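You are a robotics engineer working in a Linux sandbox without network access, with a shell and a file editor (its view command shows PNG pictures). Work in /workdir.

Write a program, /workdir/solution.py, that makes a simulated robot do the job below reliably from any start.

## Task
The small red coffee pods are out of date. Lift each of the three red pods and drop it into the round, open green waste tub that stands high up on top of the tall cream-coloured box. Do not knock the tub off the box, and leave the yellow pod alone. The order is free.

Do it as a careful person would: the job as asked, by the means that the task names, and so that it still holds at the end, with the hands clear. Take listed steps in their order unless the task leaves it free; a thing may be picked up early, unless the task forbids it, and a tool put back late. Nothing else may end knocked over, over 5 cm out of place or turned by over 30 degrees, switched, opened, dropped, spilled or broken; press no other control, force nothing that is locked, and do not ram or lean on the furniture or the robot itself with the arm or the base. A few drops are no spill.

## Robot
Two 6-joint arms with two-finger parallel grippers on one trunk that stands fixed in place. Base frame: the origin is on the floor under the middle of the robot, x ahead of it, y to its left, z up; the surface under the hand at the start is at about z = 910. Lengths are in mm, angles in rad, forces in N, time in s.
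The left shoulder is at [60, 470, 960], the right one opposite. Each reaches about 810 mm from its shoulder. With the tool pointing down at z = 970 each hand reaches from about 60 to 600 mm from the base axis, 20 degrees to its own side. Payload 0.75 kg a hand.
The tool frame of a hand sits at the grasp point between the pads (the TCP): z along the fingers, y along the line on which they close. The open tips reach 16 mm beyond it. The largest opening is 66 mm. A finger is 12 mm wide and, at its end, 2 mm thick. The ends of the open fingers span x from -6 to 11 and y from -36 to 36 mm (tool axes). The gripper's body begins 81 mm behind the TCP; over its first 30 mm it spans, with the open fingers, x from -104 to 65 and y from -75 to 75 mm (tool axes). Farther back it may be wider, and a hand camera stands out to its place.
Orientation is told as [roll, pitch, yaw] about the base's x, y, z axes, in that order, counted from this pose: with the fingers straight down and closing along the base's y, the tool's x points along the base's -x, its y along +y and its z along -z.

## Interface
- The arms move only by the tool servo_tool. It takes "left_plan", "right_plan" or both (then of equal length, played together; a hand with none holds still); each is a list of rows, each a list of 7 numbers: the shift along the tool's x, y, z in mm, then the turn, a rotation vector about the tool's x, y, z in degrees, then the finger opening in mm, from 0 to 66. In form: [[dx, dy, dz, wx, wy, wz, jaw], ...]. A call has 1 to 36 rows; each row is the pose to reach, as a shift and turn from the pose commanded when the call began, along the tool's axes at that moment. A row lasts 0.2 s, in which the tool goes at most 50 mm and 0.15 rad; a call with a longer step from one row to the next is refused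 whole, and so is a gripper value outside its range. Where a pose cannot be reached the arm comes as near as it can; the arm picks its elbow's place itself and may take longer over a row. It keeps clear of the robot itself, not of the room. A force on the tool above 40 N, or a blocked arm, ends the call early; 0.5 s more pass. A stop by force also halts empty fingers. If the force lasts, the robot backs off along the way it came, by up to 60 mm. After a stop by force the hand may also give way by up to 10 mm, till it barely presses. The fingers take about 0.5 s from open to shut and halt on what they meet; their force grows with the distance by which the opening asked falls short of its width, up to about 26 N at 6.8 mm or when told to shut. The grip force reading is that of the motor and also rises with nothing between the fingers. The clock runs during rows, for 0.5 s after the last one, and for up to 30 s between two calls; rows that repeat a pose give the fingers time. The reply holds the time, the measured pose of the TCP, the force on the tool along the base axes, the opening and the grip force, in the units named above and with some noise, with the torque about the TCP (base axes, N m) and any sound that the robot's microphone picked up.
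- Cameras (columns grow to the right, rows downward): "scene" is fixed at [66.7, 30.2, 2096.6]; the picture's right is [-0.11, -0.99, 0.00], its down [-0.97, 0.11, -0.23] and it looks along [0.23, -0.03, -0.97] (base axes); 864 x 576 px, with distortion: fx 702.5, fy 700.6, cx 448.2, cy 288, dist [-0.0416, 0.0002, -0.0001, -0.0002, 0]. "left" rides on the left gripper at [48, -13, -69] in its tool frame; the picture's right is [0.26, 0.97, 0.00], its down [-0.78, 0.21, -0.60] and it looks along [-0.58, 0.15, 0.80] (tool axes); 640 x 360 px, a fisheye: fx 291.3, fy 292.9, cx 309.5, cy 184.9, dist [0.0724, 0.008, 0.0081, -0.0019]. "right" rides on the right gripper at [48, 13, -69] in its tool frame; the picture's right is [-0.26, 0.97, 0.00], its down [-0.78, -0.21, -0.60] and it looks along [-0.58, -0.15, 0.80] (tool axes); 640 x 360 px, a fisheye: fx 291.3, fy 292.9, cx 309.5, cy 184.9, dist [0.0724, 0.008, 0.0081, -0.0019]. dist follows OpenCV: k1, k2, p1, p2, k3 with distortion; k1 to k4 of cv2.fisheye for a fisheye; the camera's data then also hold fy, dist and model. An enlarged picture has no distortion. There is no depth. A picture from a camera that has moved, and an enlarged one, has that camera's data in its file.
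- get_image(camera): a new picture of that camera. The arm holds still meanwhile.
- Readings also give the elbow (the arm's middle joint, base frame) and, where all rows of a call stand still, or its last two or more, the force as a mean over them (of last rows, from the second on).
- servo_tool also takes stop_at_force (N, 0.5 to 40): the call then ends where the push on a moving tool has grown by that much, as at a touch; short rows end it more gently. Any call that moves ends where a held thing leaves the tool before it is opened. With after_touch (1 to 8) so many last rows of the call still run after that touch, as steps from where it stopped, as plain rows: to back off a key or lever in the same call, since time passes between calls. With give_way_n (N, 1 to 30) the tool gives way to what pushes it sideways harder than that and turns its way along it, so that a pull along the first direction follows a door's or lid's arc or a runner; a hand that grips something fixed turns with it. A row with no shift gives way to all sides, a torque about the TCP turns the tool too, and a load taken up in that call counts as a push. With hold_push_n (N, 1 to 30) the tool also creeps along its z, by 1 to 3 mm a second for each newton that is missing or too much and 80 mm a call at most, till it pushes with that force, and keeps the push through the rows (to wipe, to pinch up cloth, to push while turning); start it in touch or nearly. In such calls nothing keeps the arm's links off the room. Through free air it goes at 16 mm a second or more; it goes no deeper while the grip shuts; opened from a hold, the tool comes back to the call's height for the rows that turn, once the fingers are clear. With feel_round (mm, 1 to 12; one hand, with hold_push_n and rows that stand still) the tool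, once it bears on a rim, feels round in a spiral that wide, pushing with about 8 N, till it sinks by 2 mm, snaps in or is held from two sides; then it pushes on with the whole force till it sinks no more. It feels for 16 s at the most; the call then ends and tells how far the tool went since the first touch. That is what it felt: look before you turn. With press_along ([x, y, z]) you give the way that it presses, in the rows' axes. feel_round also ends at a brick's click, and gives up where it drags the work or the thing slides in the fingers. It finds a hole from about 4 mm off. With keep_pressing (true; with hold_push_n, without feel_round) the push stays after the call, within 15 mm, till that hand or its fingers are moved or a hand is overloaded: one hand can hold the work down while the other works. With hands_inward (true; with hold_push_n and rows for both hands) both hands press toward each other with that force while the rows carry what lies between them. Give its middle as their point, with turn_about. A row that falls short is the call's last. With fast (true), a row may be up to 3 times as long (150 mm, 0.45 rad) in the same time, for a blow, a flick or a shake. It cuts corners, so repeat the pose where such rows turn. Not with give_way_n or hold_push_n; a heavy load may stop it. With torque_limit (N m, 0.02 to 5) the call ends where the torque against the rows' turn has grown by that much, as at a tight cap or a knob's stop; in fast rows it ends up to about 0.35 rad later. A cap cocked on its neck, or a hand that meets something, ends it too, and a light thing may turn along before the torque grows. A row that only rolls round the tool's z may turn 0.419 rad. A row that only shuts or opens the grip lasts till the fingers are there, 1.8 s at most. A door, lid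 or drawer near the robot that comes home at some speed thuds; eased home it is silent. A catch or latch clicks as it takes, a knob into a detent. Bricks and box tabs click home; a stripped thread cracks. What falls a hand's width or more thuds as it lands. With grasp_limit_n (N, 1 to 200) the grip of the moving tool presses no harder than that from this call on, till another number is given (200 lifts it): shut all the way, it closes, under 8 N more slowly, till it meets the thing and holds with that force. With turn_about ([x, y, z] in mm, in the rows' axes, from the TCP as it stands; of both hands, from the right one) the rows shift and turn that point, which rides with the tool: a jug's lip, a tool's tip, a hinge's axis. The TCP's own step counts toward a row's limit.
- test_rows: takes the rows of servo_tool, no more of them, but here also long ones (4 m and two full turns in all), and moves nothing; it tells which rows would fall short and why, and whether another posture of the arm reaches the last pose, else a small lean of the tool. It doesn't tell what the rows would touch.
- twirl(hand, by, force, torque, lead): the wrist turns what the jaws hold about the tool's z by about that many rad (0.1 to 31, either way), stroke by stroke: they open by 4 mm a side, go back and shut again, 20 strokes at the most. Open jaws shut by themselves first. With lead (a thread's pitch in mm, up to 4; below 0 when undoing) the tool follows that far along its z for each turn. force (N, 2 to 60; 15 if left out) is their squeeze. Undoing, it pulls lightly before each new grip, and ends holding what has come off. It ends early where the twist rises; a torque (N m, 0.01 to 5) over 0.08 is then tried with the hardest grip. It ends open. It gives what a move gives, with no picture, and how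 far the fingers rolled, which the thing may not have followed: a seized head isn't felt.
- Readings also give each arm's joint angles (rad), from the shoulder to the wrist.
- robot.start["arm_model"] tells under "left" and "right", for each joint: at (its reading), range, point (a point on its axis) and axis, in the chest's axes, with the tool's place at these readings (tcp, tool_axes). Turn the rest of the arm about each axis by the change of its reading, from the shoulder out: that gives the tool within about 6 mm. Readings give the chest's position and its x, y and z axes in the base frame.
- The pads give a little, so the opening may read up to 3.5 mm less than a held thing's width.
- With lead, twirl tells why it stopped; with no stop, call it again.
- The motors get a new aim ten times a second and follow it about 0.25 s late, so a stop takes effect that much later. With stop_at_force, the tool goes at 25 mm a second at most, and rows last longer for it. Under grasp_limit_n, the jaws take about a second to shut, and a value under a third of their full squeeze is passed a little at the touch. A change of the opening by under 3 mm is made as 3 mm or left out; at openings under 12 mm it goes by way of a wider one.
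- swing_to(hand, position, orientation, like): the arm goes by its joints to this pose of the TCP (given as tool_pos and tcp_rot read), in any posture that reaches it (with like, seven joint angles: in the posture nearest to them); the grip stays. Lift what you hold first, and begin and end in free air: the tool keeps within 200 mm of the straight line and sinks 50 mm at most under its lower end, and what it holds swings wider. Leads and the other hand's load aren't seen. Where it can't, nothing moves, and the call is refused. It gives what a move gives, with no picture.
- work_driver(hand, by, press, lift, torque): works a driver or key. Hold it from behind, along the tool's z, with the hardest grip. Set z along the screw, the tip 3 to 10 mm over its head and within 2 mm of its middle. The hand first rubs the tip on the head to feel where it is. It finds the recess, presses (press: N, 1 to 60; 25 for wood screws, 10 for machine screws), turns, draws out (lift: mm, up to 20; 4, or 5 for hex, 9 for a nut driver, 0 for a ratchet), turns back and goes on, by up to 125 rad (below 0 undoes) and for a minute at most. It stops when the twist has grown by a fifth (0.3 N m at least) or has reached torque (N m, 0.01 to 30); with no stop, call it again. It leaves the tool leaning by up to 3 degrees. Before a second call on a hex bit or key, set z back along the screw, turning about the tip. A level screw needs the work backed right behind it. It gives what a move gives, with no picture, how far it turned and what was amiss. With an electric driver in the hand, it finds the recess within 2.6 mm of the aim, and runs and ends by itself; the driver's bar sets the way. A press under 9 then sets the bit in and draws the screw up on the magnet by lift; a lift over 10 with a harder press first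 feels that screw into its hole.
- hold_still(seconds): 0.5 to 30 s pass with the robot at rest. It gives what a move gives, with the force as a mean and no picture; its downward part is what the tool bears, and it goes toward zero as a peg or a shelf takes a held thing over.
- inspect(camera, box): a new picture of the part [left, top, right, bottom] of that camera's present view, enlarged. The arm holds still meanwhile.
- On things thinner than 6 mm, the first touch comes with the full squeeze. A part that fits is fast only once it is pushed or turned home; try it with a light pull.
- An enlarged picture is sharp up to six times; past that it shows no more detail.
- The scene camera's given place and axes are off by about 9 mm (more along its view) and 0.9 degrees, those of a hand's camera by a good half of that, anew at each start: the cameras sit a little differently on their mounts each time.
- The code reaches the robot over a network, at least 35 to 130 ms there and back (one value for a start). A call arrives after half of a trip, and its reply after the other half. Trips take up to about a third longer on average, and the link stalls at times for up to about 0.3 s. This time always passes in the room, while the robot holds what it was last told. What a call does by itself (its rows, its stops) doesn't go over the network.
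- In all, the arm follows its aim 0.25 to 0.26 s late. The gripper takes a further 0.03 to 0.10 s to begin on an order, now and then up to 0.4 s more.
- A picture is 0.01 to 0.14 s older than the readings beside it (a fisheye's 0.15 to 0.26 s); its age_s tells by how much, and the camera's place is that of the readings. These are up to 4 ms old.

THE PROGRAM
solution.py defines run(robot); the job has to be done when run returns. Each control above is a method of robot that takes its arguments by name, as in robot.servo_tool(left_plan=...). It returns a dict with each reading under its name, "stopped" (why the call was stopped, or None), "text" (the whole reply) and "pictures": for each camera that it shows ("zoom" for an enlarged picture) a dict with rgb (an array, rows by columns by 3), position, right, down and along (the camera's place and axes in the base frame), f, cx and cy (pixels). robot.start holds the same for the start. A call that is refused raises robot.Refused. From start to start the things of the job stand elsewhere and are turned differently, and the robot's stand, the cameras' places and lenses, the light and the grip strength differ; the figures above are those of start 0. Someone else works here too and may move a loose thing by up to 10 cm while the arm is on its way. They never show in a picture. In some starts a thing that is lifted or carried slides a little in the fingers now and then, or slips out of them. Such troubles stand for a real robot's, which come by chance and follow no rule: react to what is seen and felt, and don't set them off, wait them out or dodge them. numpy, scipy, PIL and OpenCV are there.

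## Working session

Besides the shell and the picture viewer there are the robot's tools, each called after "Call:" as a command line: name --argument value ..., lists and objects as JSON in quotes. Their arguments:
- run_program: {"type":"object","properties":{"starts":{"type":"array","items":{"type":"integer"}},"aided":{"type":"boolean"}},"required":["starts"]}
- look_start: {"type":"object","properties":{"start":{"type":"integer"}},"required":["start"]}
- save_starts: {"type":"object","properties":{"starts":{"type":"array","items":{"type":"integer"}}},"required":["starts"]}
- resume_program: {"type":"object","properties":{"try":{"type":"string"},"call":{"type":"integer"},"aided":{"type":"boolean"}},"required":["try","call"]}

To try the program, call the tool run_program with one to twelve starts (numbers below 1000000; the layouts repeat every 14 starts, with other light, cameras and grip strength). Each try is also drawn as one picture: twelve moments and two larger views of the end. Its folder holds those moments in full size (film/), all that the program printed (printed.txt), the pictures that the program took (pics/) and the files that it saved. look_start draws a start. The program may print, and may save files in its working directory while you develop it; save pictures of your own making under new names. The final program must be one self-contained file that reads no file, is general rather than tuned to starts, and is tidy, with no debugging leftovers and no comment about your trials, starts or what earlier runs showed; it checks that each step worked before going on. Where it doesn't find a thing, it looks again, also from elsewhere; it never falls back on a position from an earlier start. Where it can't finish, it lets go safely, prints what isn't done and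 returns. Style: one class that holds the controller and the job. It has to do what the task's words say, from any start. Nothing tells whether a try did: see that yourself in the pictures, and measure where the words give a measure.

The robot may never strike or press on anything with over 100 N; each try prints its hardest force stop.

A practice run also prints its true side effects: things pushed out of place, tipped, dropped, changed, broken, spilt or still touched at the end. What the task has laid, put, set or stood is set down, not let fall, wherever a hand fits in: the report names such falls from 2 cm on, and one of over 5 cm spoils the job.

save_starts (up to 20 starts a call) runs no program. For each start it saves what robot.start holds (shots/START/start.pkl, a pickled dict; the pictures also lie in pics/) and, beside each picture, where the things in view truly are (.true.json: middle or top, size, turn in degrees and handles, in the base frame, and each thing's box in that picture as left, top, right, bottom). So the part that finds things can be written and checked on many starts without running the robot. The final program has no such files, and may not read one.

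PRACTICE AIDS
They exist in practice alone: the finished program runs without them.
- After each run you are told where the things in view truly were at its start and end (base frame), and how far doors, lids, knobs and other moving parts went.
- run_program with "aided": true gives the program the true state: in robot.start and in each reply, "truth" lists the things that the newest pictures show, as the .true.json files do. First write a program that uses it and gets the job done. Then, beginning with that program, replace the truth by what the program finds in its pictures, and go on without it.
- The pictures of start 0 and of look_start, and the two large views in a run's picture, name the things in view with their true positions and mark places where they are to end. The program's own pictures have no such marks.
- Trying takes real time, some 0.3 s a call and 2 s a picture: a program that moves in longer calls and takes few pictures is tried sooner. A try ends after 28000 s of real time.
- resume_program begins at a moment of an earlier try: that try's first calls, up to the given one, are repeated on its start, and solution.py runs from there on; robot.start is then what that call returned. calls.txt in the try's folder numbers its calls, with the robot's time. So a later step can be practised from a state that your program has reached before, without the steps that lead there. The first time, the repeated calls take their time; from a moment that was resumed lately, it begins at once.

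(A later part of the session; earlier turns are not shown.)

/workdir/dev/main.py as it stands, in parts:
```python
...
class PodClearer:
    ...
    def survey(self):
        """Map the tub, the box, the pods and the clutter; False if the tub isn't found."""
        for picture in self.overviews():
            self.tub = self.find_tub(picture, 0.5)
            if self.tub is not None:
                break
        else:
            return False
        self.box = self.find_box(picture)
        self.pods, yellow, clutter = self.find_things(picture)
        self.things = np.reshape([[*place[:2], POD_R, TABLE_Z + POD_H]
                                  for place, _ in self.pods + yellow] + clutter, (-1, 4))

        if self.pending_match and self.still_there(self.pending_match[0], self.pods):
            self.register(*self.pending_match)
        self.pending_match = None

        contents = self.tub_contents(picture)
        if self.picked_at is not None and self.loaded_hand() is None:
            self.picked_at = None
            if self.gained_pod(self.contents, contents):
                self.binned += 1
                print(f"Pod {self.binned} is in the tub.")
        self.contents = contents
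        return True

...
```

```bash
cd /workdir && sed -n 290,590p dev/main.py
```

```text
        stages = [self.grip_pose(pod, R, back)[0] for back in (standoff, 40, 0)]
        solutions = [self.ik(hand, p, R) for p in stages + [stages[-1] + LIFT * UP]]
        ok = np.all([reached for _, reached in solutions], axis=0)
        if not ok.any():
            return np.inf, None
        heading, tilt, R = heading[ok], tilt[ok], R[ok]
        q = np.array([joints[ok] for joints, _ in solutions])
        tower, things, _ = (gap.reshape(len(q), -1) for gap in
                            self.gaps(hand, q.reshape(-1, 6), self.things_beside(pod)))
        tower[0] -= self.shift_doubt
        tower, things, q = tower.min(0), things.min(0), q[2]

        cost = (np.maximum(35 - tower, 0) + 4 * np.maximum(15 - tower, 0)
                + np.maximum(20 - things, 0) + 5 * np.maximum(6 - things, 0)
                + 8 * np.abs(tilt - 0.55) + 4 * np.abs(q[:, 3])
                + 10 * np.maximum(0.7 - q[:, 4], 0) + 20 * np.maximum(0.9 - q[:, 2], 0))
        if axis[2] < 0.7:  # a pod on its side is gripped across or along its axis
            askew = heading - np.arctan2(axis[1], axis[0])
            cost += 25 * np.sin(2 * askew) ** 2 + 12 * np.sin(askew) ** 2
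        earlier = self.headings_tried(pod - self.shift)
        if standoff == STANDOFFS[1]:  # the hand is there already: spare it a needless turn
            cost += 6 * Rotation.from_matrix(R @ self.pose(hand)[1].T).magnitude()
            earlier = earlier[:-1]
        for before in earlier:
            cost += 5 + 12 * np.exp(12 * (np.cos(heading - before) - 1))
        cost[tower < 4] = np.inf
        return cost.min(), R[cost.argmin()] if np.isfinite(cost.min()) else None

    def headings_tried(self, place):
        return [heading for spot, heading in self.tried if np.linalg.norm(spot - place) < 20]

    def plan_over_tub(self, hand, spots, costs):
        """The best pose that holds the pod at one of the spots over or beside the tub."""
        index, tilt = self.grid(np.arange(len(spots)), np.radians(np.arange(46, 81, 2))).T
        index = index.astype(int)
        spot = np.asarray(spots)[index]
        reach = spot - self.arm[hand]["shoulder"]
        p, R = self.grip_pose(spot, self.attitude(np.arctan2(reach[:, 1], reach[:, 0]), tilt))
        q, ok = self.ik(hand, p, R)
        gap = self.gaps(hand, q, self.things[:0])[0]
        cost = (np.broadcast_to(costs, len(spots))[index] + 15 * np.abs(tilt - 0.95)
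                + 60 * np.maximum(0.8 - q[:, 2], 0) + 2 * np.maximum(18 - gap, 0))
        cost[~ok | (gap < 10)] = np.inf
        if not np.isfinite(cost.min()):
            raise RuntimeError("the tub is out of reach")
        return p[cost.argmin()], R[cost.argmin()]

    def crowding(self, offsets):
        """A cost for each offset from the tub's middle that favours its empty parts."""
        filled = self.disc_cells(TUB_R)[self.is_red(self.contents)]
        if len(filled) < 20:
            return -0.2 * np.linalg.norm(offsets, axis=1)
        return -0.6 * np.linalg.norm(offsets[:, None] - filled, axis=-1).mean(1)

    def plan_route(self, hand, start, goal):
        """Joint angles along a curve from start to goal that bends round what is in the way."""
        def curves(bends, count):
            u = np.linspace(0, 1, count)[:, None]
            return start + u * (goal - start) + 4 * u * (1 - u) * bends[:, None]

        def score(bends, _):
            q = curves(bends, 14)[:, 1:-1]
            gap = self.clearance(hand, q.reshape(-1, 6)).reshape(len(q), -1)
            strain = np.maximum(-self.joint_slack(hand, q), 0).sum(1)
            return -((np.maximum(45 - gap, 0) ** 2).mean(1) + 500 * strain
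                     + 150 * (bends ** 2).sum(1))

        bend = np.zeros(6)
        if score(bend[None], 0)[0] < -1:
            bend = self.optimise(score, [0.15, 0.2, 0.2, 0.1, 0.15, 0.05], 4, 150)[0]
        route = curves(bend[None], 400)[0]
        gap = self.clearance(hand, route[::7])
        if gap.min() < min(15, gap[0] - 4, gap[-1] - 4):
            raise RuntimeError("there is no clear way for the arm")
        return route

    def things_beside(self, pod):
        """The mapped things but for the pod itself and what it lies on."""
        distance = np.linalg.norm(self.things[:, :2] - (pod - self.shift)[:2], axis=1)
        return self.things[distance > self.things[:, 2] + 8]

    def clearance(self, hand, q):
        tower, things, table = self.gaps(hand, q, self.things)
        return np.min([tower - self.shift_doubt, things + 15, table + 10], axis=0)

    def gaps(self, hand, q, things):
        """Least distances of hand and forearm from box and tub, other things and counter."""
        p, R, wrist, elbow = self.fk(hand, q)
        outline = self.outline(hand)
        forearm = np.linspace(wrist, elbow, 8, axis=1)
        points = np.concatenate([p[:, None] + outline @ R.swapaxes(1, 2), forearm], 1) - self.shift
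        girth = np.r_[np.zeros(len(outline)), np.full(8, 40.0)]
        xy, z = points[..., :2], points[..., 2]

        def solid(beside, above):
            return (np.hypot(np.maximum(beside, 0), np.maximum(above, 0))
                    + np.minimum(np.maximum(beside, above), 0))

        def cylinder(centre, radius, above):
            return (solid(np.linalg.norm(xy - centre, axis=-1) - radius, above) - girth).min(1)

        tower = other = np.full(len(p), 500.0)
        ground = TABLE_Z  # rises away from the box, where unmapped things may stand
        if self.tub is not None:
            ground += np.interp(np.linalg.norm(xy - self.tub[:2], axis=-1), [300, 450], [0, 170])
            off = np.abs((xy - self.box[:2]) @ self.turn("z", self.box[2])[:2, :2]) - BOX_HALF
            box = (solid(solid(off[..., 0], off[..., 1]), z - BOX_TOP) - girth).min(1)
            tub = cylinder(self.tub[:2], TUB_R, np.maximum(z - RIM_Z, BOX_TOP - z))
            tower = np.minimum(box, tub)
        for x, y, radius, top in things:
            other = np.minimum(other, cylinder((x, y), radius, z - top))
        return tower, other, (z - girth - ground).min(1)

    def outline(self, hand):
        """Points on the fingers, the gripper's body, its cameras and a held pod, in tool axes."""
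        def block(*spans):
            points = self.grid(*(np.linspace(a, b, int(np.ceil(abs(b - a) / 22)) + 1)
                                 for a, b in spans))
            return points[np.any((points == points.min(0)) | (points == points.max(0)), 1)]

        side = -1 if hand == "left" else 1
        parts = [[[x, sign * (OPEN / 2 + y), z] for z, *xs, thickness in FINGER_SECTIONS
                  for x in xs for y in (0, thickness) for sign in (-1, 1)],
                 block((-32, 30), (-75, 75), (-100, -76)),
                 block((45, 65), (4 * side, 26 * side), (-88, -68)),
                 block((-106, -62), (-23, 23), (-135, -97)),
                 block((-115, -106), (-23, 23), (-122, -106)),
                 block((-22, 22), (-32, 32), (-200, -135))]
        if self.jaw[hand] == 0:
            parts.append(GRIP_POINT + block((-12, 12), (-12, 12), (-8, 16)))
        return np.vstack(parts)

    # --------------------------------------------------------------- kinematics

    def read_arm(self, hand):
        model = self.robot.start["arm_model"][hand]
        point = np.array(model["point"])
        upper = point[3] - point[1]
        return {"shoulder": point[1] + self.state["chest position"],
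                "upper": np.linalg.norm(upper),
                "fore": np.linalg.norm(point[5] - point[3]),
                "hand": np.linalg.norm(model["tcp"] - point[5]),
                "bend": np.arctan2(upper[0], upper[2]) - model["at"][1],
                "range": np.delete(model["range"], 2, axis=0)}

    def fk(self, hand, q):
        """Tool place, tool axes, wrist and elbow for rows of six joint angles."""
        arm, turn = self.arm[hand], self.turn
        base = turn("z", q[:, 0])
        elbow = arm["shoulder"] + arm["upper"] * (base @ turn("y", q[:, 1] + arm["bend"]))[:, :, 2]
        fore = base @ turn("y", q[:, 1] + q[:, 2])
        wrist = elbow + arm["fore"] * fore[:, :, 2]
        R = fore @ turn("z", q[:, 3]) @ turn("y", q[:, 4]) @ turn("z", q[:, 5])
        return wrist + arm["hand"] * R[:, :, 2], R @ self.lean[hand], wrist, elbow

    def ik(self, hand, p, R):
        """Elbow-up joint angles for tool poses, and whether they are well within reach."""
        arm, p = self.arm[hand], np.atleast_2d(p)
        R = np.broadcast_to(R, (len(p), 3, 3)) @ self.lean[hand].T
        wrist = p - arm["hand"] * R[:, :, 2] - arm["shoulder"]
        a, b, d = arm["upper"], arm["fore"], np.linalg.norm(wrist, axis=1)
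        yaw, out = np.arctan2(wrist[:, 1], wrist[:, 0]), np.hypot(wrist[:, 0], wrist[:, 1])
        slope = np.arctan2(out, wrist[:, 2])
        upper = slope - np.arccos(np.clip((a * a + d * d - b * b) / (2 * a * d), -1, 1))
        fore = slope + np.arccos(np.clip((b * b + d * d - a * a) / (2 * b * d), -1, 1))
        W = (self.turn("z", yaw) @ self.turn("y", fore)).swapaxes(1, 2) @ R
        q = np.c_[yaw, upper - arm["bend"], fore - upper + arm["bend"],
                  np.arctan2(W[:, 1, 2], W[:, 0, 2]), np.arccos(W[:, 2, 2].clip(-1, 1)),
                  np.arctan2(W[:, 2, 1], -W[:, 2, 0])]
        return q, (self.joint_slack(hand, q) > 0) & (out > 110)

    def joint_slack(self, hand, q):
        """How far the joints are from their limits, a straight elbow and a straight wrist."""
        low, high = (self.arm[hand]["range"] + [0.2, -0.2]).T
        low = np.maximum(low, [-np.pi, -np.pi, 0.58, -2.0, 0.35, -np.pi])
        high = np.minimum(high, [np.pi, np.pi, np.pi, 2.0, np.pi, np.pi])
        return np.minimum(q - low, high - q).min(-1)

    def attitude(self, heading, tilt):
        """Tool axes with the fingers tilted from straight down toward a heading."""
        return self.turn("z", heading) @ self.turn("y", np.pi - tilt)

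    @staticmethod
    def grip_pose(pod, R, back=0.0):
        return pod - R @ (GRIP_POINT + back * UP), R

    # ------------------------------------------------------------------- motion

    def pose(self, hand):
        """The tool's place as read, and its axes corrected by what the camera has shown."""
        R = Rotation.from_euler("xyz", self.state[hand + "_tcp_rot"]).as_matrix()
        return np.array(self.state[hand + "_tool_pos"]), R * [-1, 1, -1] @ self.lean[hand]

    def travel(self, hand, p, R, pace=32):
        """Go to a pose along a route that keeps clear of everything mapped."""
        start = self.ik(hand, self.aim[hand][0], self.aim[hand][1] @ self.lean[hand])[0][0]
        goal = self.ik(hand, p, R)[0][0]
        self.follow(hand, *self.fk(hand, self.plan_route(hand, start, goal))[:2], pace)

    def move(self, hand, *poses):
        """Go slowly from where the tool has got to through the poses, in straight lines."""
        poses = (self.pose(hand), *poses)
        u = np.linspace(0, 1, 200)[:, None]
        places, axes = [], []
        for (p0, R0), (p1, R1) in zip(poses, poses[1:]):
            places.append(p0 + u * (p1 - p0))
            twist = Rotation.from_matrix(R0.T @ R1).as_rotvec()
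            axes.append(R0 @ Rotation.from_rotvec(u * twist).as_matrix())
        self.follow(hand, np.concatenate(places), np.concatenate(axes), 14)

    def settle(self, hand, p, R, wanted, allowed):
        """Take up the play of the soft joints until the tool is at p."""
        for _ in range(4):
            if np.linalg.norm(self.pose(hand)[0] - p) < wanted:
                return
            self.move(hand, (p, R))
        if np.linalg.norm(self.pose(hand)[0] - p) > allowed:
            raise RuntimeError("the hand does not get to its place")

    def follow(self, hand, places, axes, pace):
        """Shift the command along a dense path, easing in and out, at most pace mm a row."""
        turns = Rotation.from_matrix(axes[1:] @ axes[:-1].swapaxes(1, 2)).magnitude()
        steps = np.maximum(np.linalg.norm(np.diff(places, axis=0), axis=1), 300 * turns)
        way = np.r_[0, np.cumsum(steps)]
        u = np.linspace(0, 1, int(1.3 * way[-1] / pace) + 3)
        marks = np.searchsorted(way, way[-1] * (u - np.sin(2 * np.pi * u) / (8 * np.pi)))
        marks = np.r_[marks, marks[-1], marks[-1]].clip(0, len(way) - 1)
        for first in range(0, len(marks) - 1, 28):
            origin, part = marks[first], marks[first + 1:first + 29]
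            turn = Rotation.from_matrix(axes[part] @ axes[origin].T)
            self.servo(hand, places[part] - places[origin], turn.as_rotvec())

    def set_jaw(self, hand, width):
        self.jaw[hand] = width
        self.servo(hand, np.zeros((4, 3)), np.zeros((4, 3)), grasp_limit_n=GRIP_FORCE)

    def servo(self, hand, shifts, turns, **options):
        """Play rows of shifts and rotation vectors, given in the base's axes."""
        p, R = self.aim[hand]
        plan = np.c_[shifts @ R, np.degrees(turns @ R), np.full(len(shifts), self.jaw[hand])]
        self.state = self.robot.servo_tool(**{hand + "_plan": plan.tolist()}, **options)
        self.aim[hand] = p + shifts[-1], Rotation.from_rotvec(turns[-1]).as_matrix() @ R
        p, R = self.pose(hand)
        if self.state["stopped"] or np.linalg.norm(p - self.aim[hand][0]) > 50:
            self.aim[hand] = p, R @ self.lean[hand].T
            raise RuntimeError(self.state["stopped"] or "the arm fell short")

    # --------------------------------------------------- seeing the whole counter

    def scene_picture(self):
        return self.robot.get_image(camera="scene")["pictures"]["scene"]

    def find_tub(self, picture, least_score):
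        """The middle of a round rim of the tub's size with a dark green inside, or None."""
        view = self.plan_view(picture, RIM_Z)
        gx, gy = np.gradient(np.log(np.nan_to_num(view) + 30), axis=(0, 1))
        edges = ((gx + 1j * gy) ** 2).sum(-1)
        edges /= np.abs(edges) + 0.06 ** 2
        cells = self.disc_cells(TUB_R + 6, flat=False) @ [1, 1j, 0]
        band = np.exp(-((np.abs(cells) - TUB_R + 1) / 2.5) ** 2)
        band = band / band.sum() * np.exp(2j * np.angle(cells))
        rim = self.correlate(edges.real, band.real) + self.correlate(edges.imag, band.imag)
        green = self.coverage(self.is_green(view) | self.is_red(view), TUB_R - 5)
        dark = self.coverage(view[..., 1] < 90, TUB_R - 5)
        score = rim * green * np.minimum(dark / 0.3, 1)
        best = np.unravel_index(score.argmax(), score.shape)
        return np.r_[PLAN[best], RIM_Z] if score[best] > least_score else None

    def find_box(self, picture):
        """x, y and turn of the box under the tub, from its outline against the redder wood."""
        foot = np.c_[BOX_HALF * [[1, 1], [-1, 1], [-1, -1], [1, -1]], np.full(4, TABLE_Z)]
        top = foot + (BOX_TOP - TABLE_Z) * UP
        edges = self.lines(np.vstack([foot, foot, top]),
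                           np.vstack([np.roll(foot, -1, 0), top, np.roll(top, -1, 0)]))
        offsets = np.arange(-9, 10, 3)
        trials = self.grid(self.tub[0] + offsets, self.tub[1] + offsets,
                           np.radians(np.arange(-90, 90, 3)))
        R, centre = self.turn("z", trials[:, 2]), trials * [1, 1, 0]
        eye = (picture["position"] - centre)[:, None] @ R
        facing = 1 * (((eye - foot) * np.roll(self.circle(4), -1, 0)).sum(-1) > 0)
        outward = np.c_[facing, np.roll(facing, 1, 1) - facing, 1 - facing]
        pixels = self.project(picture, self.placed(edges, R, centre))
        inner, outer = self.either_side(self.smooth(picture, 0.7), pixels, 1.5)
        step = np.nan_to_num(np.log((outer + 30) / (inner + 30))) * outward[..., None, None]
        step[self.is_green(inner) | self.is_green(outer)] = 0
        contrast = (np.abs(np.tanh(step.mean(-1) / 0.12).mean(2))
                    + np.tanh((step[..., 1] - step[..., 0]) / 0.04).mean(2))
        length = np.linalg.norm(pixels[:, :, -1] - pixels[:, :, 0], axis=-1)
        return trials[(contrast * length).sum(1).argmax()]

    def find_things(self, picture):
        """The red pods, the yellow pods and the green clutter on the counter round the box."""
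        rim = self.tub + (TUB_R + 3) * self.circle(24)
        tub = self.project(picture, np.vstack([rim, rim - (RIM_Z - BOX_TOP) * UP]))
        rgb = cv2.fillConvexPoly(np.array(picture["rgb"], np.uint8, order="C"),
                                 cv2.convexHull(tub.astype(np.int32)), (128, 128, 128))
        view = self.plan_view(dict(picture, rgb=rgb), TABLE_Z + 4)
        near = np.linalg.norm(PLAN - self.tub[:2], axis=-1) < 360

        clutter, eye = [], picture["position"]
        green = self.is_green(view) & (view[..., 2] < 0.7 * view[..., 1] - 6)
```

```bash
cd /workdir && cut -c1-200 runs/007_start20/printed.txt | head -120
```

```text
SURVEY [ 466.   -6. 1155.] [466.  -6.   0.] [(array([369.4,  77.7]), True), (array([338.9,  23. ]), True), (array([549.2,  75.1]), True)] shift [0. 0. 0.] red 0
PICK right [338.9  23.  926.5] heading 30 tilt 40
   t 7.7 r to [ 254.3  -25.9 1046.8] err [ 1.1 -0.5  0.2] [-0.2 -0.2 -0.5] F [0.1, 0.5, 6.5] w 55.9 gaps [124.8 121.2 116.4] q3 1.63
     fit 0.95 [344.9  67.9 907.1] [ 2.7  2.6 57.2]
Looking again: the pod is not where it was
   t 14.4 r to [ 300.3 -470.1 1158.5] err [ 4.5  1.7 -2.4] [-0.4  0.4 -0.1] F [11.6, 1.4, 7.6] w 55.9 gaps [365.8  75.8  59.9] q3 1.55
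SURVEY [ 466.   -6. 1155.] [466.  -6.   0.] [(array([369.4,  77.7]), True), (array([338.9,  22.9]), True), (array([549.1,  75. ]), True)] shift [0. 0. 0.] red 0
PICK left [369.4  77.7 926.5] heading -82 tilt 45
   t 21.4 l to [ 355.3  184.7 1037.9] err [1.1 1.1 2.4] [ 0.6 -0.5  0.2] F [3.3, 0.8, 7.2] w 55.9 gaps [143.7 123.5  98.1] q3 1.97
     fit 0.95 [344.3  73.8 910. ] [-2.4 -2.2 57.2]
  pod [338.9  68.9 919.5] dev [-30.5  -8.9  -7. ] lean [ 1.9 -1.9 -1.9] eye [ 48.5  -9.4 -68. ] 0.65
   t 24.8 l to [333.6 109.2 963.7] err [2.9 1.1 2.4] [ 0.  -0.4 -0. ] F [2.2, -0.4, 6.0] w 55.9 gaps [76.1 31.9 45.3] q3 2.02
     fit 0.96 [343.   68.1 917.4] [ 1.4  1.2 57.3]
  pod [343.   68.1 921.9] dev [ 4.1 -0.8  2.4] lean [ 1.9 -1.9 -1.9] eye [ 48.5  -9.4 -68. ] 0.65
   t 27.1 l to [341.4  80.4 937.8] err [-4.2  3.4 -5.6] [ 0.9  0.3 -0.2] F [-8.6, 10.6, 1.9] w 55.9 gaps [49.8  9.9 11.4] q3 1.99
     fit 0.90 [344.5  66.3 916.8] [ 0.8  0.  57.3]
     fit 0.90 [344.3  66.8 916.9] [ 0.9 -1.2 57.3]
  pod [344.5  66.3 921.3] dev [ 1.5 -1.8 -0.6] lean [ 1.9 -1.9 -1.9] eye [ 48.5  -9.4 -68. ] 0.65
   t 29.0 l to [344.2  68.1 926.6] err [ 0.4 -0.7  0.2] [-0.1 -0.1  0.1] F [-9.3, 11.2, 2.6] w 55.9 gaps [32.7  4.6  6.1] q3 1.94
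   jaw 0.0 27.4 8.7
   t 34.9 l to [345.5  65.3 987.7] err [  0.1   1.4 -19. ] [1.6 1.4 0.4] F [0.9, 0.6, -8.9] w 25.8 gaps [26.9 34.4 40.3] q3 1.84
   t 38.4 l to [ 375.6   55.7 1210.9] err [ -42.5   34.7 -137.8] [ 16.2   8.2 -17.7] F [3.0, -4.8, 4.2] w 0.0 gaps [ 56.  129.8 140.9] q3 1.64
Looking again: stopped in row 6 (left hand): the held thing left the tool; the commanded pose is now the measured one
   t 43.2 l to [ 300.1  470.2 1157.9] err [ 1.7 -0.  -7.6] [-1.   1.1 -0.1] F [1.7, -1.9, -8.9] w 55.4 gaps [381.6 418.2  60.7] q3 1.59
SURVEY [ 466.   -6. 1155.] [466.  -6.   0.] [(array([338.9,  22.9]), True), (array([549.2,  75. ]), True)] shift [-30.5  -8.9  -7. ] red 0
PICK left [338.9  22.9 926.5] heading -30 tilt 40
   t 48.9 l to [ 223.8   62.9 1039.8] err [0.7 1.8 5.7] [-0.2 -0.2  0.4] F [0.1, 1.4, 4.5] w 55.4 gaps [138.6 126.1 122.2] q3 1.77
     fit 0.95 [330.9   9.3 928.3] [-1.   1.7 57.3]
  pod [328.8  12.8 929.4] dev [20.4 -1.3  9.9] lean [ 1.2 -0.1 -1.3] eye [ 48.5  -9.4 -68. ] 0.65
   t 52.1 l to [297.1  31.1 976.9] err [-0.6  0.9  3.9] [-0.2 -0.4  0.2] F [-2.9, 9.1, 0.2] w 55.4 gaps [78.6 34.4 49.9] q3 1.75
     fit 0.95 [323.5  14.2 923.8] [-0.8 -0.7 57.3]
  pod [323.5  14.2 928.3] dev [-5.3  1.4 -1.1] lean [ 1.2 -0.1 -1.3] eye [ 48.5  -9.4 -68. ] 0.65
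   t 54.3 l to [314.   19.7 945.2] err [-0.6  1.  -1.9] [0.5 0.1 0.1] F [-6.3, 14.3, 0.2] w 55.4 gaps [54.7  9.7 12.2] q3 1.73
     fit 0.95 [322.3  14.2 923.7] [-1.5  0.4 57.3]
  pod [322.3  14.2 928.2] dev [-1.2  0.  -0.1] lean [ 1.2 -0.1 -1.3] eye [ 48.5  -9.4 -68. ] 0.65
   t 56.1 l to [321.2  14.8 933.6] err [-0.2 -0.1  0.7] [-0.2  0.1  0.1] F [-5.0, 12.7, 1.3] w 55.4 gaps [46.   7.8  3.3] q3 1.71
   jaw 0.0 27.5 8.0
   t 61.9 l to [321.5  12.7 994.1] err [  1.3   0.7 -20.9] [1.9 1.  0.3] F [0.5, 0.7, -10.1] w 27.5 gaps [ 48.5 176.8  34.6] q3 1.60
   t 65.0 l to [ 395.9   54.4 1220.8] err [ -74.4  -48.7 -146.4] [ 5.2 10.3 13.7] F [0.8, 0.5, 0.5] w 5.3 gaps [ 45.8 214.4 118.9] q3 1.48
Looking again: stopped in row 5 (left hand): the held thing left the tool; the commanded pose is now the measured one
   t 71.3 l to [ 300.1  470.2 1157.9] err [ 4.4  1.6 -4.9] [-1.2  0.6 -0. ] F [13.1, -0.8, 9.1] w 55.8 gaps [387.9 424.9  53.4] q3 1.59
SURVEY [ 466.   -6. 1155.] [466.  -6.   0.] [(array([549.1,  75. ]), True), (array([341.9, 302.9]), False)] shift [-10.1 -10.1   2.9] red 0
PICK left [549.1  75.  926.5] heading -98 tilt 45
   t 77.6 l to [ 553.1  171.8 1040.7] err [0.2 2.5 2.6] [-0.5  0.2  0.1] F [-17.7, 6.8, -3.3] w 55.8 gaps [140.8  92.8  37.1] q3 0.83
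     fit 0.60 [520.6  71.1 908.9] [ 1.9 -1.4 57.3]
     fit 0.58 [519.7  65.1 904.8] [-0.2 -0.7 57.3]
     fit 0.22 [526.4 104.1 930.7] [ 54.2   0.8 -18.6]
     fit 0.55 [523.8  75.2 905.1] [45.  35.2 -3.9]
     fit 0.42 [524.1  75.1 904.7] [ -0.5  55.4 -14.6]
     fit 0.53 [517.8  85.3 912.3] [-32.5  46.3   9.3]
     fit 0.30 [522.1  80.3 914.8] [-55.7  11.8  -6.6]
     fit 0.57 [520.7  73.  910.1] [ -4.5 -52.5  22.4]
     fit 0.58 [520.8  73.5 910.4] [ -3.2 -51.1  25.7]
     fit 0.35 [528.8  74.9 908.7] [ 36.1 -37.6 -23.9]
Looking again: the pod is not where it was
   t 83.9 l to [ 300.1  470.2 1157.9] err [ 4.3  1.4 -4.4] [-1.2  0.4 -0.4] F [12.8, -1.9, 8.8] w 55.8 gaps [387.9 238.5  53.9] q3 1.59
SURVEY [ 466.   -6. 1155.] [466.  -6.   0.] [(array([549.2,  75.1]), True), (array([341.8, 303.1]), False)] shift [-10.1 -10.1   2.9] red 0
PICK left [341.8 303.1 926.5] heading -38 tilt 20
   t 88.5 l to [ 291.5  323.8 1075.9] err [ 1.1  0.2 -1.7] [-0.6  0.5  0.3] F [10.1, -4.4, 6.8] w 55.8 gaps [260.  123.3  28.2] q3 2.04
Looking again: the hand camera shows no red pod at the expected place
   t 92.8 l to [ 300.1  470.2 1157.9] err [-2.7  2.5 -1.9] [-1.2 -0.2 -0.1] F [-9.9, 1.8, -10.7] w 55.8 gaps [391.7 241.8  56.4] q3 1.60
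SURVEY [ 466.   -6. 1155.] [466.  -6.   0.] [(array([549.2,  75. ]), True), (array([341.8, 302.9]), False)] shift [-10.1 -10.1   2.9] red 0
PICK left [341.8 302.9 926.5] heading -158 tilt 30
   t 103.1 l to [ 401.4  321.6 1064.9] err [-0.8  2.1  0.7] [-0.7  0.2  0.5] F [-9.3, 2.5, -1.7] w 55.8 gaps [226.4 124.   46.8] q3 1.26
Looking again: the hand camera shows no red pod at the expected place
   t 113.0 l to [ 300.1  470.2 1157.9] err [ 2.5  1.7 -4.6] [-1.2  0.6 -0.3] F [11.7, -1.8, 10.1] w 55.8 gaps [388.5 238.6  53.7] q3 1.59
SURVEY [ 466.   -6. 1155.] [466.  -6.   0.] [(array([549.1,  75. ]), True), (array([341.8, 302.9]), False)] shift [-10.1 -10.1   2.9] red 0
PICK left [549.1  75.  926.5] heading -90 tilt 45
   t 119.0 l to [ 539.1  172.7 1040.7] err [-0.2  2.3  1.8] [-0.4  0.4  0.3] F [-22.6, 7.7, -5.9] w 55.8 gaps [137.5  92.3  69.3] q3 1.09
     fit 0.58 [520.3  63.4 904.2] [-1.5 -4.4 57.1]
     fit 0.60 [520.3  61.9 903.3] [-1.2 -0.8 57.3]
     fit 0.28 [522.3  98.3 926.5] [ 56.    3.1 -11.7]
     fit 0.53 [522.7  75.2 905.4] [40.5 40.1 -5.8]
     fit 0.40 [521.3  76.8 905.8] [-20.5  51.3 -15.2]
     fit 0.35 [521.1  87.  913.4] [-32.8  44.8 -14.4]
     fit 0.30 [521.6  74.  910.9] [-54.   10.9 -15.8]
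     fit 0.57 [516.7  71.2 902.9] [-37.7 -19.3 -38.6]
     fit 0.58 [520.   62.2 903.4] [ -0.7 -51.2  25.7]
     fit 0.47 [527.4  66.2 904.2] [ 29.7 -43.6 -22.4]
Looking again: the pod is not where it was
   t 125.2 l to [ 300.1  470.2 1157.9] err [ 3.6  1.2 -4. ] [-1.3  0.2 -0.4] F [11.9, -1.1, 8.3] w 55.8 gaps [388.3 238.8  54.2] q3 1.59
SURVEY [ 466.   -6. 1155.] [466.  -6.   0.] [(array([549.2,  75. ]), True), (array([341.8, 302.9]), False)] shift [-10.1 -10.1   2.9] red 0
PICK left [341.8 302.9 926.5] heading 83 tilt 30
   t 130.8 l to [ 321.9  218.1 1064.9] err [-1.1  2.6  1.6] [-0.9  0.  -0.2] F [-9.5, 16.1, -8.3] w 55.8 gaps [116.1 123.7 115.1] q3 1.33
Looking again: the hand camera shows no red pod at the expected place
   t 136.3 l to [ 300.1  470.2 1157.9] err [ 2.8  2.1 -4.2] [-1.2  0.9  0.1] F [11.9, -0.2, 10.3] w 55.8 gaps [388.8 239.1  54.1] q3 1.59
SURVEY [ 466.   -6. 1155.] [466.  -6.   0.] [(array([549.2,  75. ]), True), (array([341.8, 302.9]), False)] shift [-10.1 -10.1   2.9] red 0
PICK left [341.8 302.9 926.5] heading -105 tilt 30
   t 143.8 l to [ 351.2  365.5 1064.9] err [-1.2  1.1  3.7] [-0.8 -0.6  0.1] F [-2.6, -0.9, 3.6] w 55.8 gaps [303.8 126.8  -0.5] q3 1.81
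Looking again: the hand camera shows no red pod at the expected place
   t 146.6 l to [ 353.   379.  1135.1] err [-1.7  0.1 -4.9] [-0.2  0.4 -0.1] F [-12.4, -1.1, -10.2] w 55.8 gaps [330.1 187.2  51. ] q3 1.60
   t 153.6 l to [ 300.1  470.2 1157.9] err [ 3.8  2.4 -4.6] [-1.1  0.4  0.1] F [13.0, 1.4, 7.7] w 55.8 gaps [388.8 238.9  53.8] q3 1.59
SURVEY [ 466.   -6. 1155.] [466.  -6.   0.] [(array([549.1,  74.9]), True), (array([341.7, 303. ]), False)] shift [-10.1 -10.1   2.9] red 0
PICK left [549.1  74.9 926.5] heading -68 tilt 30
   t 158.8 l to [ 510.2  134.4 1064.9] err [-1.3  2.9  1.8] [-0.4  0.5  0.3] F [-17.9, 12.3, -7.7] w 55.8 gaps [ 77.1 108.5  87.8] q3 1.06
     fit 0.81 [526.8  72.4 912.4] [ 0.4 -1.7 57.3]
     fit 0.83 [526.7  72.4 912.5] [-0.1 -1.9 57.3]
     fit 0.77 [529.7  74.4 902.8] [ 34.7   8.9 -44.8]
     fit 0.38 [519.6  89.8 929.7] [ 40.7  32.2 -24.2]
     fit 0.32 [521.7  88.1 927.6] [  0.3  54.1 -18.8]
     fit 0.23 [518.1  91.5 929.4] [-38.7  40.6 -11.5]
     fit 0.32 [519.3  89.8 930.1] [-51.7  -3.9 -24.3]
     fit 0.23 [516.7  98.9 945.3] [-51.3 -25.5  -0.1]
     fit 0.75 [529.4  67.5 905.2] [ 24.4 -51.6  -5.1]
     fit 0.78 [529.1  67.1 905.8] [ 22.4 -52.7   1.6]
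  pod [526.4  67.3 919.3] dev [-12.6   2.5 -10.1] lean [ 1.9 -1.9 -1.7] eye [ 48.4  -9.4 -68.5] 0.66
   t 163.0 l to [515.8  93.  972.5] err [ 1.2 -1.   8.5] [-0.9 -0.1  0.2] F [3.6, -0.6, 6.0] w 55.8 gaps [39.6 33.8 59.7] q3 1.12
     fit 0.85 [527.2  67.2 916.2] [-0.1 -2.2 57.3]
     fit 0.83 [527.6  67.3 915.9] [ 2.8 -0.7 57.2]
  pod [527.2  67.2 920.7] dev [ 0.8 -0.1  1.4] lean [ 1.9 -1.9 -1.7] eye [ 48.4  -9.4 -68.5] 0.66
   t 165.5 l to [524.2  74.4 939.2] err [-3.   1.9 -6.5] [0.7 0.6 0. ] F [-18.3, 14.1, -2.3] w 55.8 gaps [13.6  6.8 11.4] q3 1.10
     fit 0.94 [527.2  68.6 918.4] [ 0.7  1.  57.3]
  pod [527.2  68.6 922.9] dev [-0.1  1.4  2.3] lean [ 1.9 -1.9 -1.7] eye [ 48.4  -9.4 -68.5] 0.66
   t 167.2 l to [527.   68.9 928.5] err [1.3 0.4 0.3] [ 0.  -0.1  0. ] F [-18.5, 15.2, -2.6] w 55.8 gaps [16.3  7.5  7.6] q3 1.06
   jaw 0.0 30.1 8.3
   t 172.7 l to [529.2  67.8 989.3] err [ -1.8  -1.  -14.1] [ 0.6  1.1 -0.5] F [-12.0, 8.2, -7.4] w 30.1 gaps [13.8 31.  46.8] q3 0.89
   t 178.8 l to [ 383.4   56.8 1210.8] err [ 28.8  13.1 -13.1] [1.7 1.  2.4] F [-2.5, 0.6, -2.3] w 0.0 gaps [ 38.2 262.1 140. ] q3 1.23
Looking again: stopped in row 17 (left hand): the held thing left the tool; the commanded pose is now the measured one
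   t 183.8 l to [ 300.1  470.2 1157.9] err [ 4.8  0.9 -3.4] [-0.8 -0.  -0.1] F [12.4, -1.0, 8.7] w 55.8 gaps [383.6 245.2  65.2] q3 1.57
SURVEY [ 466.   -6. 1155.] [466.  -6.   0.] [(array([436.8, 111.4]), True), (array([341.7, 302.9]), False)] shift [-22.6  -7.7  -7.2] red 0
```

```bash
cd /workdir && for d in runs/006_start4 runs/007_start*; do echo "== $d"; grep -E "jaw 0.0|held thing|Looking again|Pod [0-9]|Done|Not done" $d/printed.txt | cut -c1-110 | grep -v "no red pod at the exp" | tr '\n' '|' | sed 's/Looking again: /!/g; s/   jaw 0.0/ J/g; s/the held thing left the tool; the commanded pose is now the m[a-z]*/SLIP/g; s/ is in the tub.//g'; echo; done
```

```text
== runs/006_start4
 J 31.5 8.9|Pod 1| J 28.3 9.6|Pod 2| J 28.3 8.7|Pod 3|Done: the three red pods are in the tub.|
== runs/007_start14
 J 31.8 8.0|Pod 1| J 28.3 8.9|!the hand camera does not show the tub at the expected place|Pod 2| J 32.2 7.6|Pod 3|Done: the three red pods are in the tub.|
== runs/007_start15
 J 31.3 8.2|Pod 1| J 28.4 9.7|Pod 2| J 30.2 9.3|!stopped in row 6 (right hand): SLIP| J 29.2 9.1|Pod 3|Done: the three red pods are in the tub.|
== runs/007_start16
!the hand camera and the map disagree about the pod| J 32.2 8.6|Pod 1| J 31.9 8.2|Pod 2| J 31.0 7.9|Pod 3|Done: the three red pods are in the tub.|
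== runs/007_start17
!the pod is not where it was| J 32.0 7.6|!stopped in row 9 (left hand): SLIP|!the arm fell short|!the arm fell short| J 31.3 8.4|Pod 1|!the red thing before the hand does not look like a pod|!the pod is not where it was|!the red thing before the hand does not look like a pod|!the red thing before the hand does not look like a pod|!the pod is not where it was|!the red thing before the hand does not look like a pod| J 32.2 8.5|Pod 2|Not done: 2 of 3 red pods were seen to land in the tub and 1 are seen outside it.|
== runs/007_start19
!the pod is not where it was| J 31.9 8.6|Pod 1| J 30.8 8.4|Pod 2| J 29.5 7.7|!stopped in row 4 (left hand): SLIP| J 32.8 8.4|Pod 3|Done: the three red pods are in the tub.|
== runs/007_start20
!the pod is not where it was| J 27.4 8.7|!stopped in row 6 (left hand): SLIP| J 27.5 8.0|!stopped in row 5 (left hand): SLIP|!the pod is not where it was|!the pod is not where it was| J 30.1 8.3|!stopped in row 17 (left hand): SLIP| J 31.3 7.7|!stopped in row 9 (left hand): SLIP| J 31.6 7.7|Pod 1|!the red thing before the hand does not look like a pod|!the red thing before the hand does not look like a pod|!the red thing before the hand does not look like a pod|!the red thing before the hand does not look like a pod|Not done: 1 of 3 red pods were seen to land in the tub and 0 are seen outside it.|
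== runs/007_start21
 J 32.2 8.5|Pod 1| J 31.6 9.7|Pod 2| J 29.9 8.5|!stopped in row 14 (left hand): SLIP| J 29.6 8.3|Pod 3|Done: the three red pods are in the tub.|
== runs/007_start22
 J 33.4 8.6|Pod 1|!the red thing before the hand does not look like a pod| J 28.7 9.5|Pod 2| J 27.6 8.2|!stopped in row 5 (left hand): SLIP| J 28.7 8.7|Pod 3|Done: the three red pods are in the tub.|
== runs/007_start23
!the hand camera and the map disagree about the pod| J 32.8 8.2|Pod 1|!the red thing before the hand does not look like a pod| J 30.9 9.1|Pod 2|!the pod is not where it was| J 30.4 9.0|Pod 3|Done: the three red pods are in the tub.|
== runs/007_start24
!the pod is not where it was| J 30.7 9.8|Pod 1| J 32.0 9.8|Pod 2| J 27.8 7.4|Pod 3|Done: the three red pods are in the tub.|
== runs/007_start25
 J 32.4 7.9|Pod 1| J 30.4 7.8|Pod 2| J 24.2 8.9|!stopped in row 11 (left hand): SLIP|!the red thing before the hand does not look like a pod|!the pod is not where it was|!the pod is not where it was|Not done: 2 of 3 red pods were seen to land in the tub and 1 are seen outside it.|
== runs/007_start26
 J 33.4 8.7|Pod 1| J 31.9 9.2|Pod 2| J 29.5 8.7|!stopped in row 4 (left hand): SLIP|!stopped in row 5 (left hand): SLIP| J 31.7 8.3|Pod 3|Done: the three red pods are in the tub.|
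```

```bash
cd /workdir && cut -c1-200 runs/007_start20/printed.txt | sed -n 120,175p; ls runs/007_start20 runs/007_start20/pics | head -80; head -30 runs/007_start20/calls.txt | cut -c1-200
```

```text
SURVEY [ 466.   -6. 1155.] [466.  -6.   0.] [(array([436.8, 111.4]), True), (array([341.7, 302.9]), False)] shift [-22.6  -7.7  -7.2] red 0
PICK left [436.8 111.4 926.5] heading -83 tilt 35
   t 189.2 l to [ 402.8  189.9 1047.7] err [1.9 2.  7.2] [-0.6 -0.7  0.1] F [1.9, 0.1, 7.3] w 55.8 gaps [137.9 128.8 132.8] q3 1.68
     fit 0.95 [409.9 103.6 914. ] [ 0.2 -1.3 57.3]
  pod [410.2 100.3 920.6] dev [-3.9 -3.5  1.3] lean [ 1.9 -3.2 -1.7] eye [ 48.4  -9.4 -68.5] 0.66
   t 192.4 l to [406.  132.4 971.2] err [2.3 0.9 7.8] [-0.9 -0.9 -0.1] F [-1.7, 2.5, 2.8] w 55.8 gaps [72.5 36.6 56.3] q3 1.71
     fit 0.96 [412.4 102.8 917.6] [ 0.7  0.3 57.3]
  pod [412.4 102.8 922.1] dev [2.1 2.5 1.4] lean [ 1.9 -3.2 -1.7] eye [ 48.4  -9.4 -68.5] 0.66
   t 194.9 l to [411.1 112.2 939.9] err [-0.8  0.4 -3.3] [ 0.6  0.5 -0.1] F [-12.8, 9.9, -1.6] w 55.8 gaps [47.4  8.5 13.9] q3 1.69
     fit 0.93 [413.4 104.2 918.2] [-0.9  1.9 57.3]
  pod [413.4 104.2 922.7] dev [1.  1.4 0.7] lean [ 1.9 -3.2 -1.7] eye [ 48.5  -9.4 -68.5] 0.68
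   t 196.8 l to [413.3 105.  928.3] err [ 0.8 -0.2  1. ] [-0.1 -0.1  0.5] F [-5.8, 6.3, 3.1] w 55.8 gaps [41.1  5.6  6.9] q3 1.69
   jaw 0.0 31.3 7.7
   t 202.6 l to [413.7 104.5 987.8] err [ -1.    0.6 -18.6] [ 1.6  1.7 -0.1] F [-2.2, 2.5, -2.0] w 11.2 gaps [36.5 65.8 39.3] q3 1.58
Looking again: stopped in row 9 (left hand): the held thing left the tool; the commanded pose is now the measured one
   t 208.8 l to [ 300.1  470.2 1157.9] err [ 0.3  0.7 -6.7] [-1.   1.  -0.1] F [3.3, -1.1, -3.5] w 55.8 gaps [385.7 243.1  60.4] q3 1.58
SURVEY [ 466.   -6. 1155.] [466.  -6.   0.] [(array([433.3,  97.7]), True), (array([341.8, 302.9]), False)] shift [-26.6 -11.1  -5.9] red 0
PICK left [433.3  97.7 926.5] heading -128 tilt 45
   t 216.7 l to [ 472.4  172.1 1032. ] err [-0.5  3.4  3. ] [-0.   0.2  0.6] F [-18.7, 8.5, -4.4] w 55.8 gaps [123.8  90.4  64.3] q3 0.92
     fit 0.94 [400.   94.6 916.2] [ 2.5 -2.5 57.2]
  pod [405.2  89.4 921.3] dev [-1.6  2.9  0.7] lean [-0.7 -3.7  0.7] eye [ 48.5  -9.4 -68.5] 0.68
   t 219.9 l to [430.  121.7 965.5] err [2.3 0.2 0.6] [-0.3  0.   0.2] F [10.7, -4.7, 4.1] w 55.8 gaps [67.2 32.1 43.6] q3 1.15
     fit 0.93 [407.8  91.6 916.7] [ 0.8  0.6 57.3]
  pod [407.8  91.6 921.2] dev [ 2.6  2.2 -0.2] lean [-0.7 -3.7  0.7] eye [ 48.5  -9.4 -68.5] 0.68
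   t 222.2 l to [415.3 101.5 937.1] err [1.2 1.1 4.4] [-0.2 -0.6  0.3] F [6.2, -2.8, 5.0] w 55.8 gaps [47.9  9.1 18.7] q3 1.23
     fit 0.94 [408.2  92.3 916.1] [ 1.2  1.4 57.3]
  pod [408.2  92.3 920.6] dev [ 0.5  0.6 -0.6] lean [-0.7 -3.7  0.7] eye [ 48.5  -9.4 -68.5] 0.68
   t 224.0 l to [409.3  93.7 925.9] err [-0.4 -0.5  2.8] [-0.1 -0.5 -0. ] F [2.1, -1.3, 6.0] w 55.8 gaps [38.4  9.2  6. ] q3 1.25
   t 225.4 l to [409.3  93.7 925.9] err [-1.4 -0.3 -3. ] [ 0.2  0.3 -0.2] F [-12.3, 7.5, 1.3] w 55.8 gaps [38.5  9.6  0.2] q3 1.25
   t 226.8 l to [409.3  93.7 925.9] err [-1.8 -0.2 -2.7] [ 0.3  0.5 -0.2] F [-10.8, 7.4, -0.1] w 55.8 gaps [38.6  9.1  0.4] q3 1.25
   t 228.2 l to [409.3  93.7 925.9] err [-0.3 -0.8 -2.1] [0.1 0.3 0. ] F [3.6, -3.2, 1.9] w 55.8 gaps [38.1  9.2  1.2] q3 1.25
   t 229.6 l to [409.3  93.7 925.9] err [ 0.1 -0.3 -2.4] [0.1 0.2 0. ] F [-7.0, 4.3, -2.8] w 55.8 gaps [38.6  9.2  0.9] q3 1.25
   jaw 0.0 31.6 7.7
   t 234.9 l to [409.3  93.2 984.1] err [ -0.4   0.8 -15.9] [ 1.   1.5 -0.2] F [-1.4, -0.8, -8.7] w 31.6 gaps [37.1 49.9 37.9] q3 1.14
   t 240.8 l to [ 377.9   56.3 1212.8] err [ 3.8 -2.3 -9.9] [1.  0.6 0.3] F [7.9, -9.0, 2.6] w 31.6 gaps [ 41.9 276.6 138.9] q3 1.21
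  rim [17.  -0.4  4.5] [0.2 0.6] 0.35 shift [-28.1  -8.3  -5.2]
   t 244.3 l to [ 444.    -3.3 1199.2] err [-6.5  4.4 12.2] [-1.  -0.7 -0.4] F [-14.8, 17.0, -13.6] w 31.1 gaps [ 33.5 278.6  99.8] q3 0.83
   t 245.8 l to [ 444.    -3.3 1199.2] err [-0.1 -0.2  1.2] [-0.3 -0.1  0.1] F [-17.4, 19.3, -16.2] w 31.1 gaps [ 22.3 266.4  94.4] q3 0.81
   jaw 56.0 56.1 0.0
   t 250.6 l to [ 377.9   56.3 1227.8] err [  5.7  -5.2 -14.6] [1.3 0.8 0.3] F [13.8, -16.6, 12.5] w 56.1 gaps [ 57.5 287.8 131.8] q3 1.14
   t 255.6 l to [ 300.1  470.2 1157.9] err [ 2.1  1.6 -3.5] [-1.1  0.   0.3] F [13.1, -1.2, 9.6] w 56.1 gaps [388.  241.6  58.4] q3 1.56
Pod 1 is in the tub.
SURVEY [ 466.   -6. 1155.] [466.  -6.   0.] [(array([341.8, 302.9]), False)] shift [-11.1  -8.6  -0.7] red 520
   t 260.8 l to [ 416.3  244.4 1107.5] err [-1.4  3.2  6.7] [-0.5 -0.7  0.5] F [0.2, 1.1, 5.9] w 56.1 gaps [200.7 171.6 143.8] q3 1.60
   t 265.7 l to [ 300.1  470.2 1157.9] err [-0.1 -0.1 -7.7] [-1.1  1.1 -0.1] F [2.0, -1.4, -9.3] w 56.1 gaps [385.6 237.3  54.2] q3 1.58
PICK left [720.3 229.  926.5] heading -22 tilt 45
   t 271.2 l to [ 609.5  261.6 1037.2] err [-3.7  2.7  0.4] [-0.4  0.2  0.2] F [-17.2, 6.4, -4.4] w 56.1 gaps [187.5 135.6  55. ] q3 1.36
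     fit 0.48 [681.5 231.9 955. ] [10.  14.4 54.6]
     fit 0.05 [ 532.3  269.6 1041.9] [-17.3  35.7  41.4]
     fit 0.02 [ 533.8  270.2 1038.3] [ 54.8   0.8 -16.9]
     fit 0.37 [682.  244.1 954.1] [ 43.1  34.1 -16.1]
     fit 0.43 [651.5 239.5 965. ] [ -2.6  44.1 -36.5]
     fit 0.08 [ 526.6  269.  1033.7] [-43.6  16.8 -33.2]
     fit 0.42 [685.6 234.8 947.3] [-53.9  -9.6 -16.9]
     fit 0.10 [658.2 242.4 964. ] [-27.6 -43.5 -25.1]
     fit 0.38 [660.2 237.5 963.8] [ -9.5 -56.1  -6.4]
runs/007_start20:
calls.txt
film
film.png
pics
printed.txt
solution.py

runs/007_start20/pics:
000_left.json
000_left.png
000_right.json
000_right.png
000_scene.json
000_scene.png
001_scene.json
001_scene.png
004_zoom.json
004_zoom.png
007_scene.json
007_scene.png
010_zoom.json
010_zoom.png
011_scene.json
011_scene.png
013_zoom.json
013_zoom.png
016_zoom.json
016_zoom.png
024_scene.json
024_scene.png
027_zoom.json
027_zoom.png
028_scene.json
028_scene.png
030_zoom.json
030_zoom.png
033_zoom.json
033_zoom.png
042_scene.json
042_scene.png
045_zoom.json
045_zoom.png
048_scene.json
048_scene.png
050_zoom.json
050_zoom.png
053_scene.json
053_scene.png
057_zoom.json
057_zoom.png
061_scene.json
061_scene.png
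064_zoom.json
064_zoom.png
066_scene.json
066_scene.png
068_zoom.json
068_zoom.png
071_scene.json
071_scene.png
074_zoom.json
074_zoom.png
078_scene.json
078_scene.png
080_zoom.json
080_zoom.png
081_scene.json
081_scene.png
083_zoom.json
083_zoom.png
085_zoom.json
085_zoom.png
093_scene.json
093_scene.png
095_zoom.json
095_zoom.png
096_scene.json
096_scene.png
098_zoom.json
1 0.1 s get_image
2 7.7 s servo_tool
3 7.8 s inspect
4 14.4 s servo_tool
5 14.5 s get_image
6 21.4 s servo_tool
7 21.5 s inspect
8 21.8 s get_image
9 24.8 s servo_tool
10 24.9 s inspect
11 27.1 s servo_tool
12 27.2 s inspect
13 29.0 s servo_tool
14 32.5 s servo_tool
15 34.9 s servo_tool
16 38.4 s servo_tool
17 43.2 s servo_tool
18 43.3 s get_image
19 48.9 s servo_tool
20 49.0 s inspect
21 49.2 s get_image
22 52.1 s servo_tool
23 52.1 s inspect
24 54.3 s servo_tool
25 54.4 s inspect
26 56.1 s servo_tool
27 59.5 s servo_tool
28 61.9 s servo_tool
29 65.0 s servo_tool
30 71.3 s servo_tool
```

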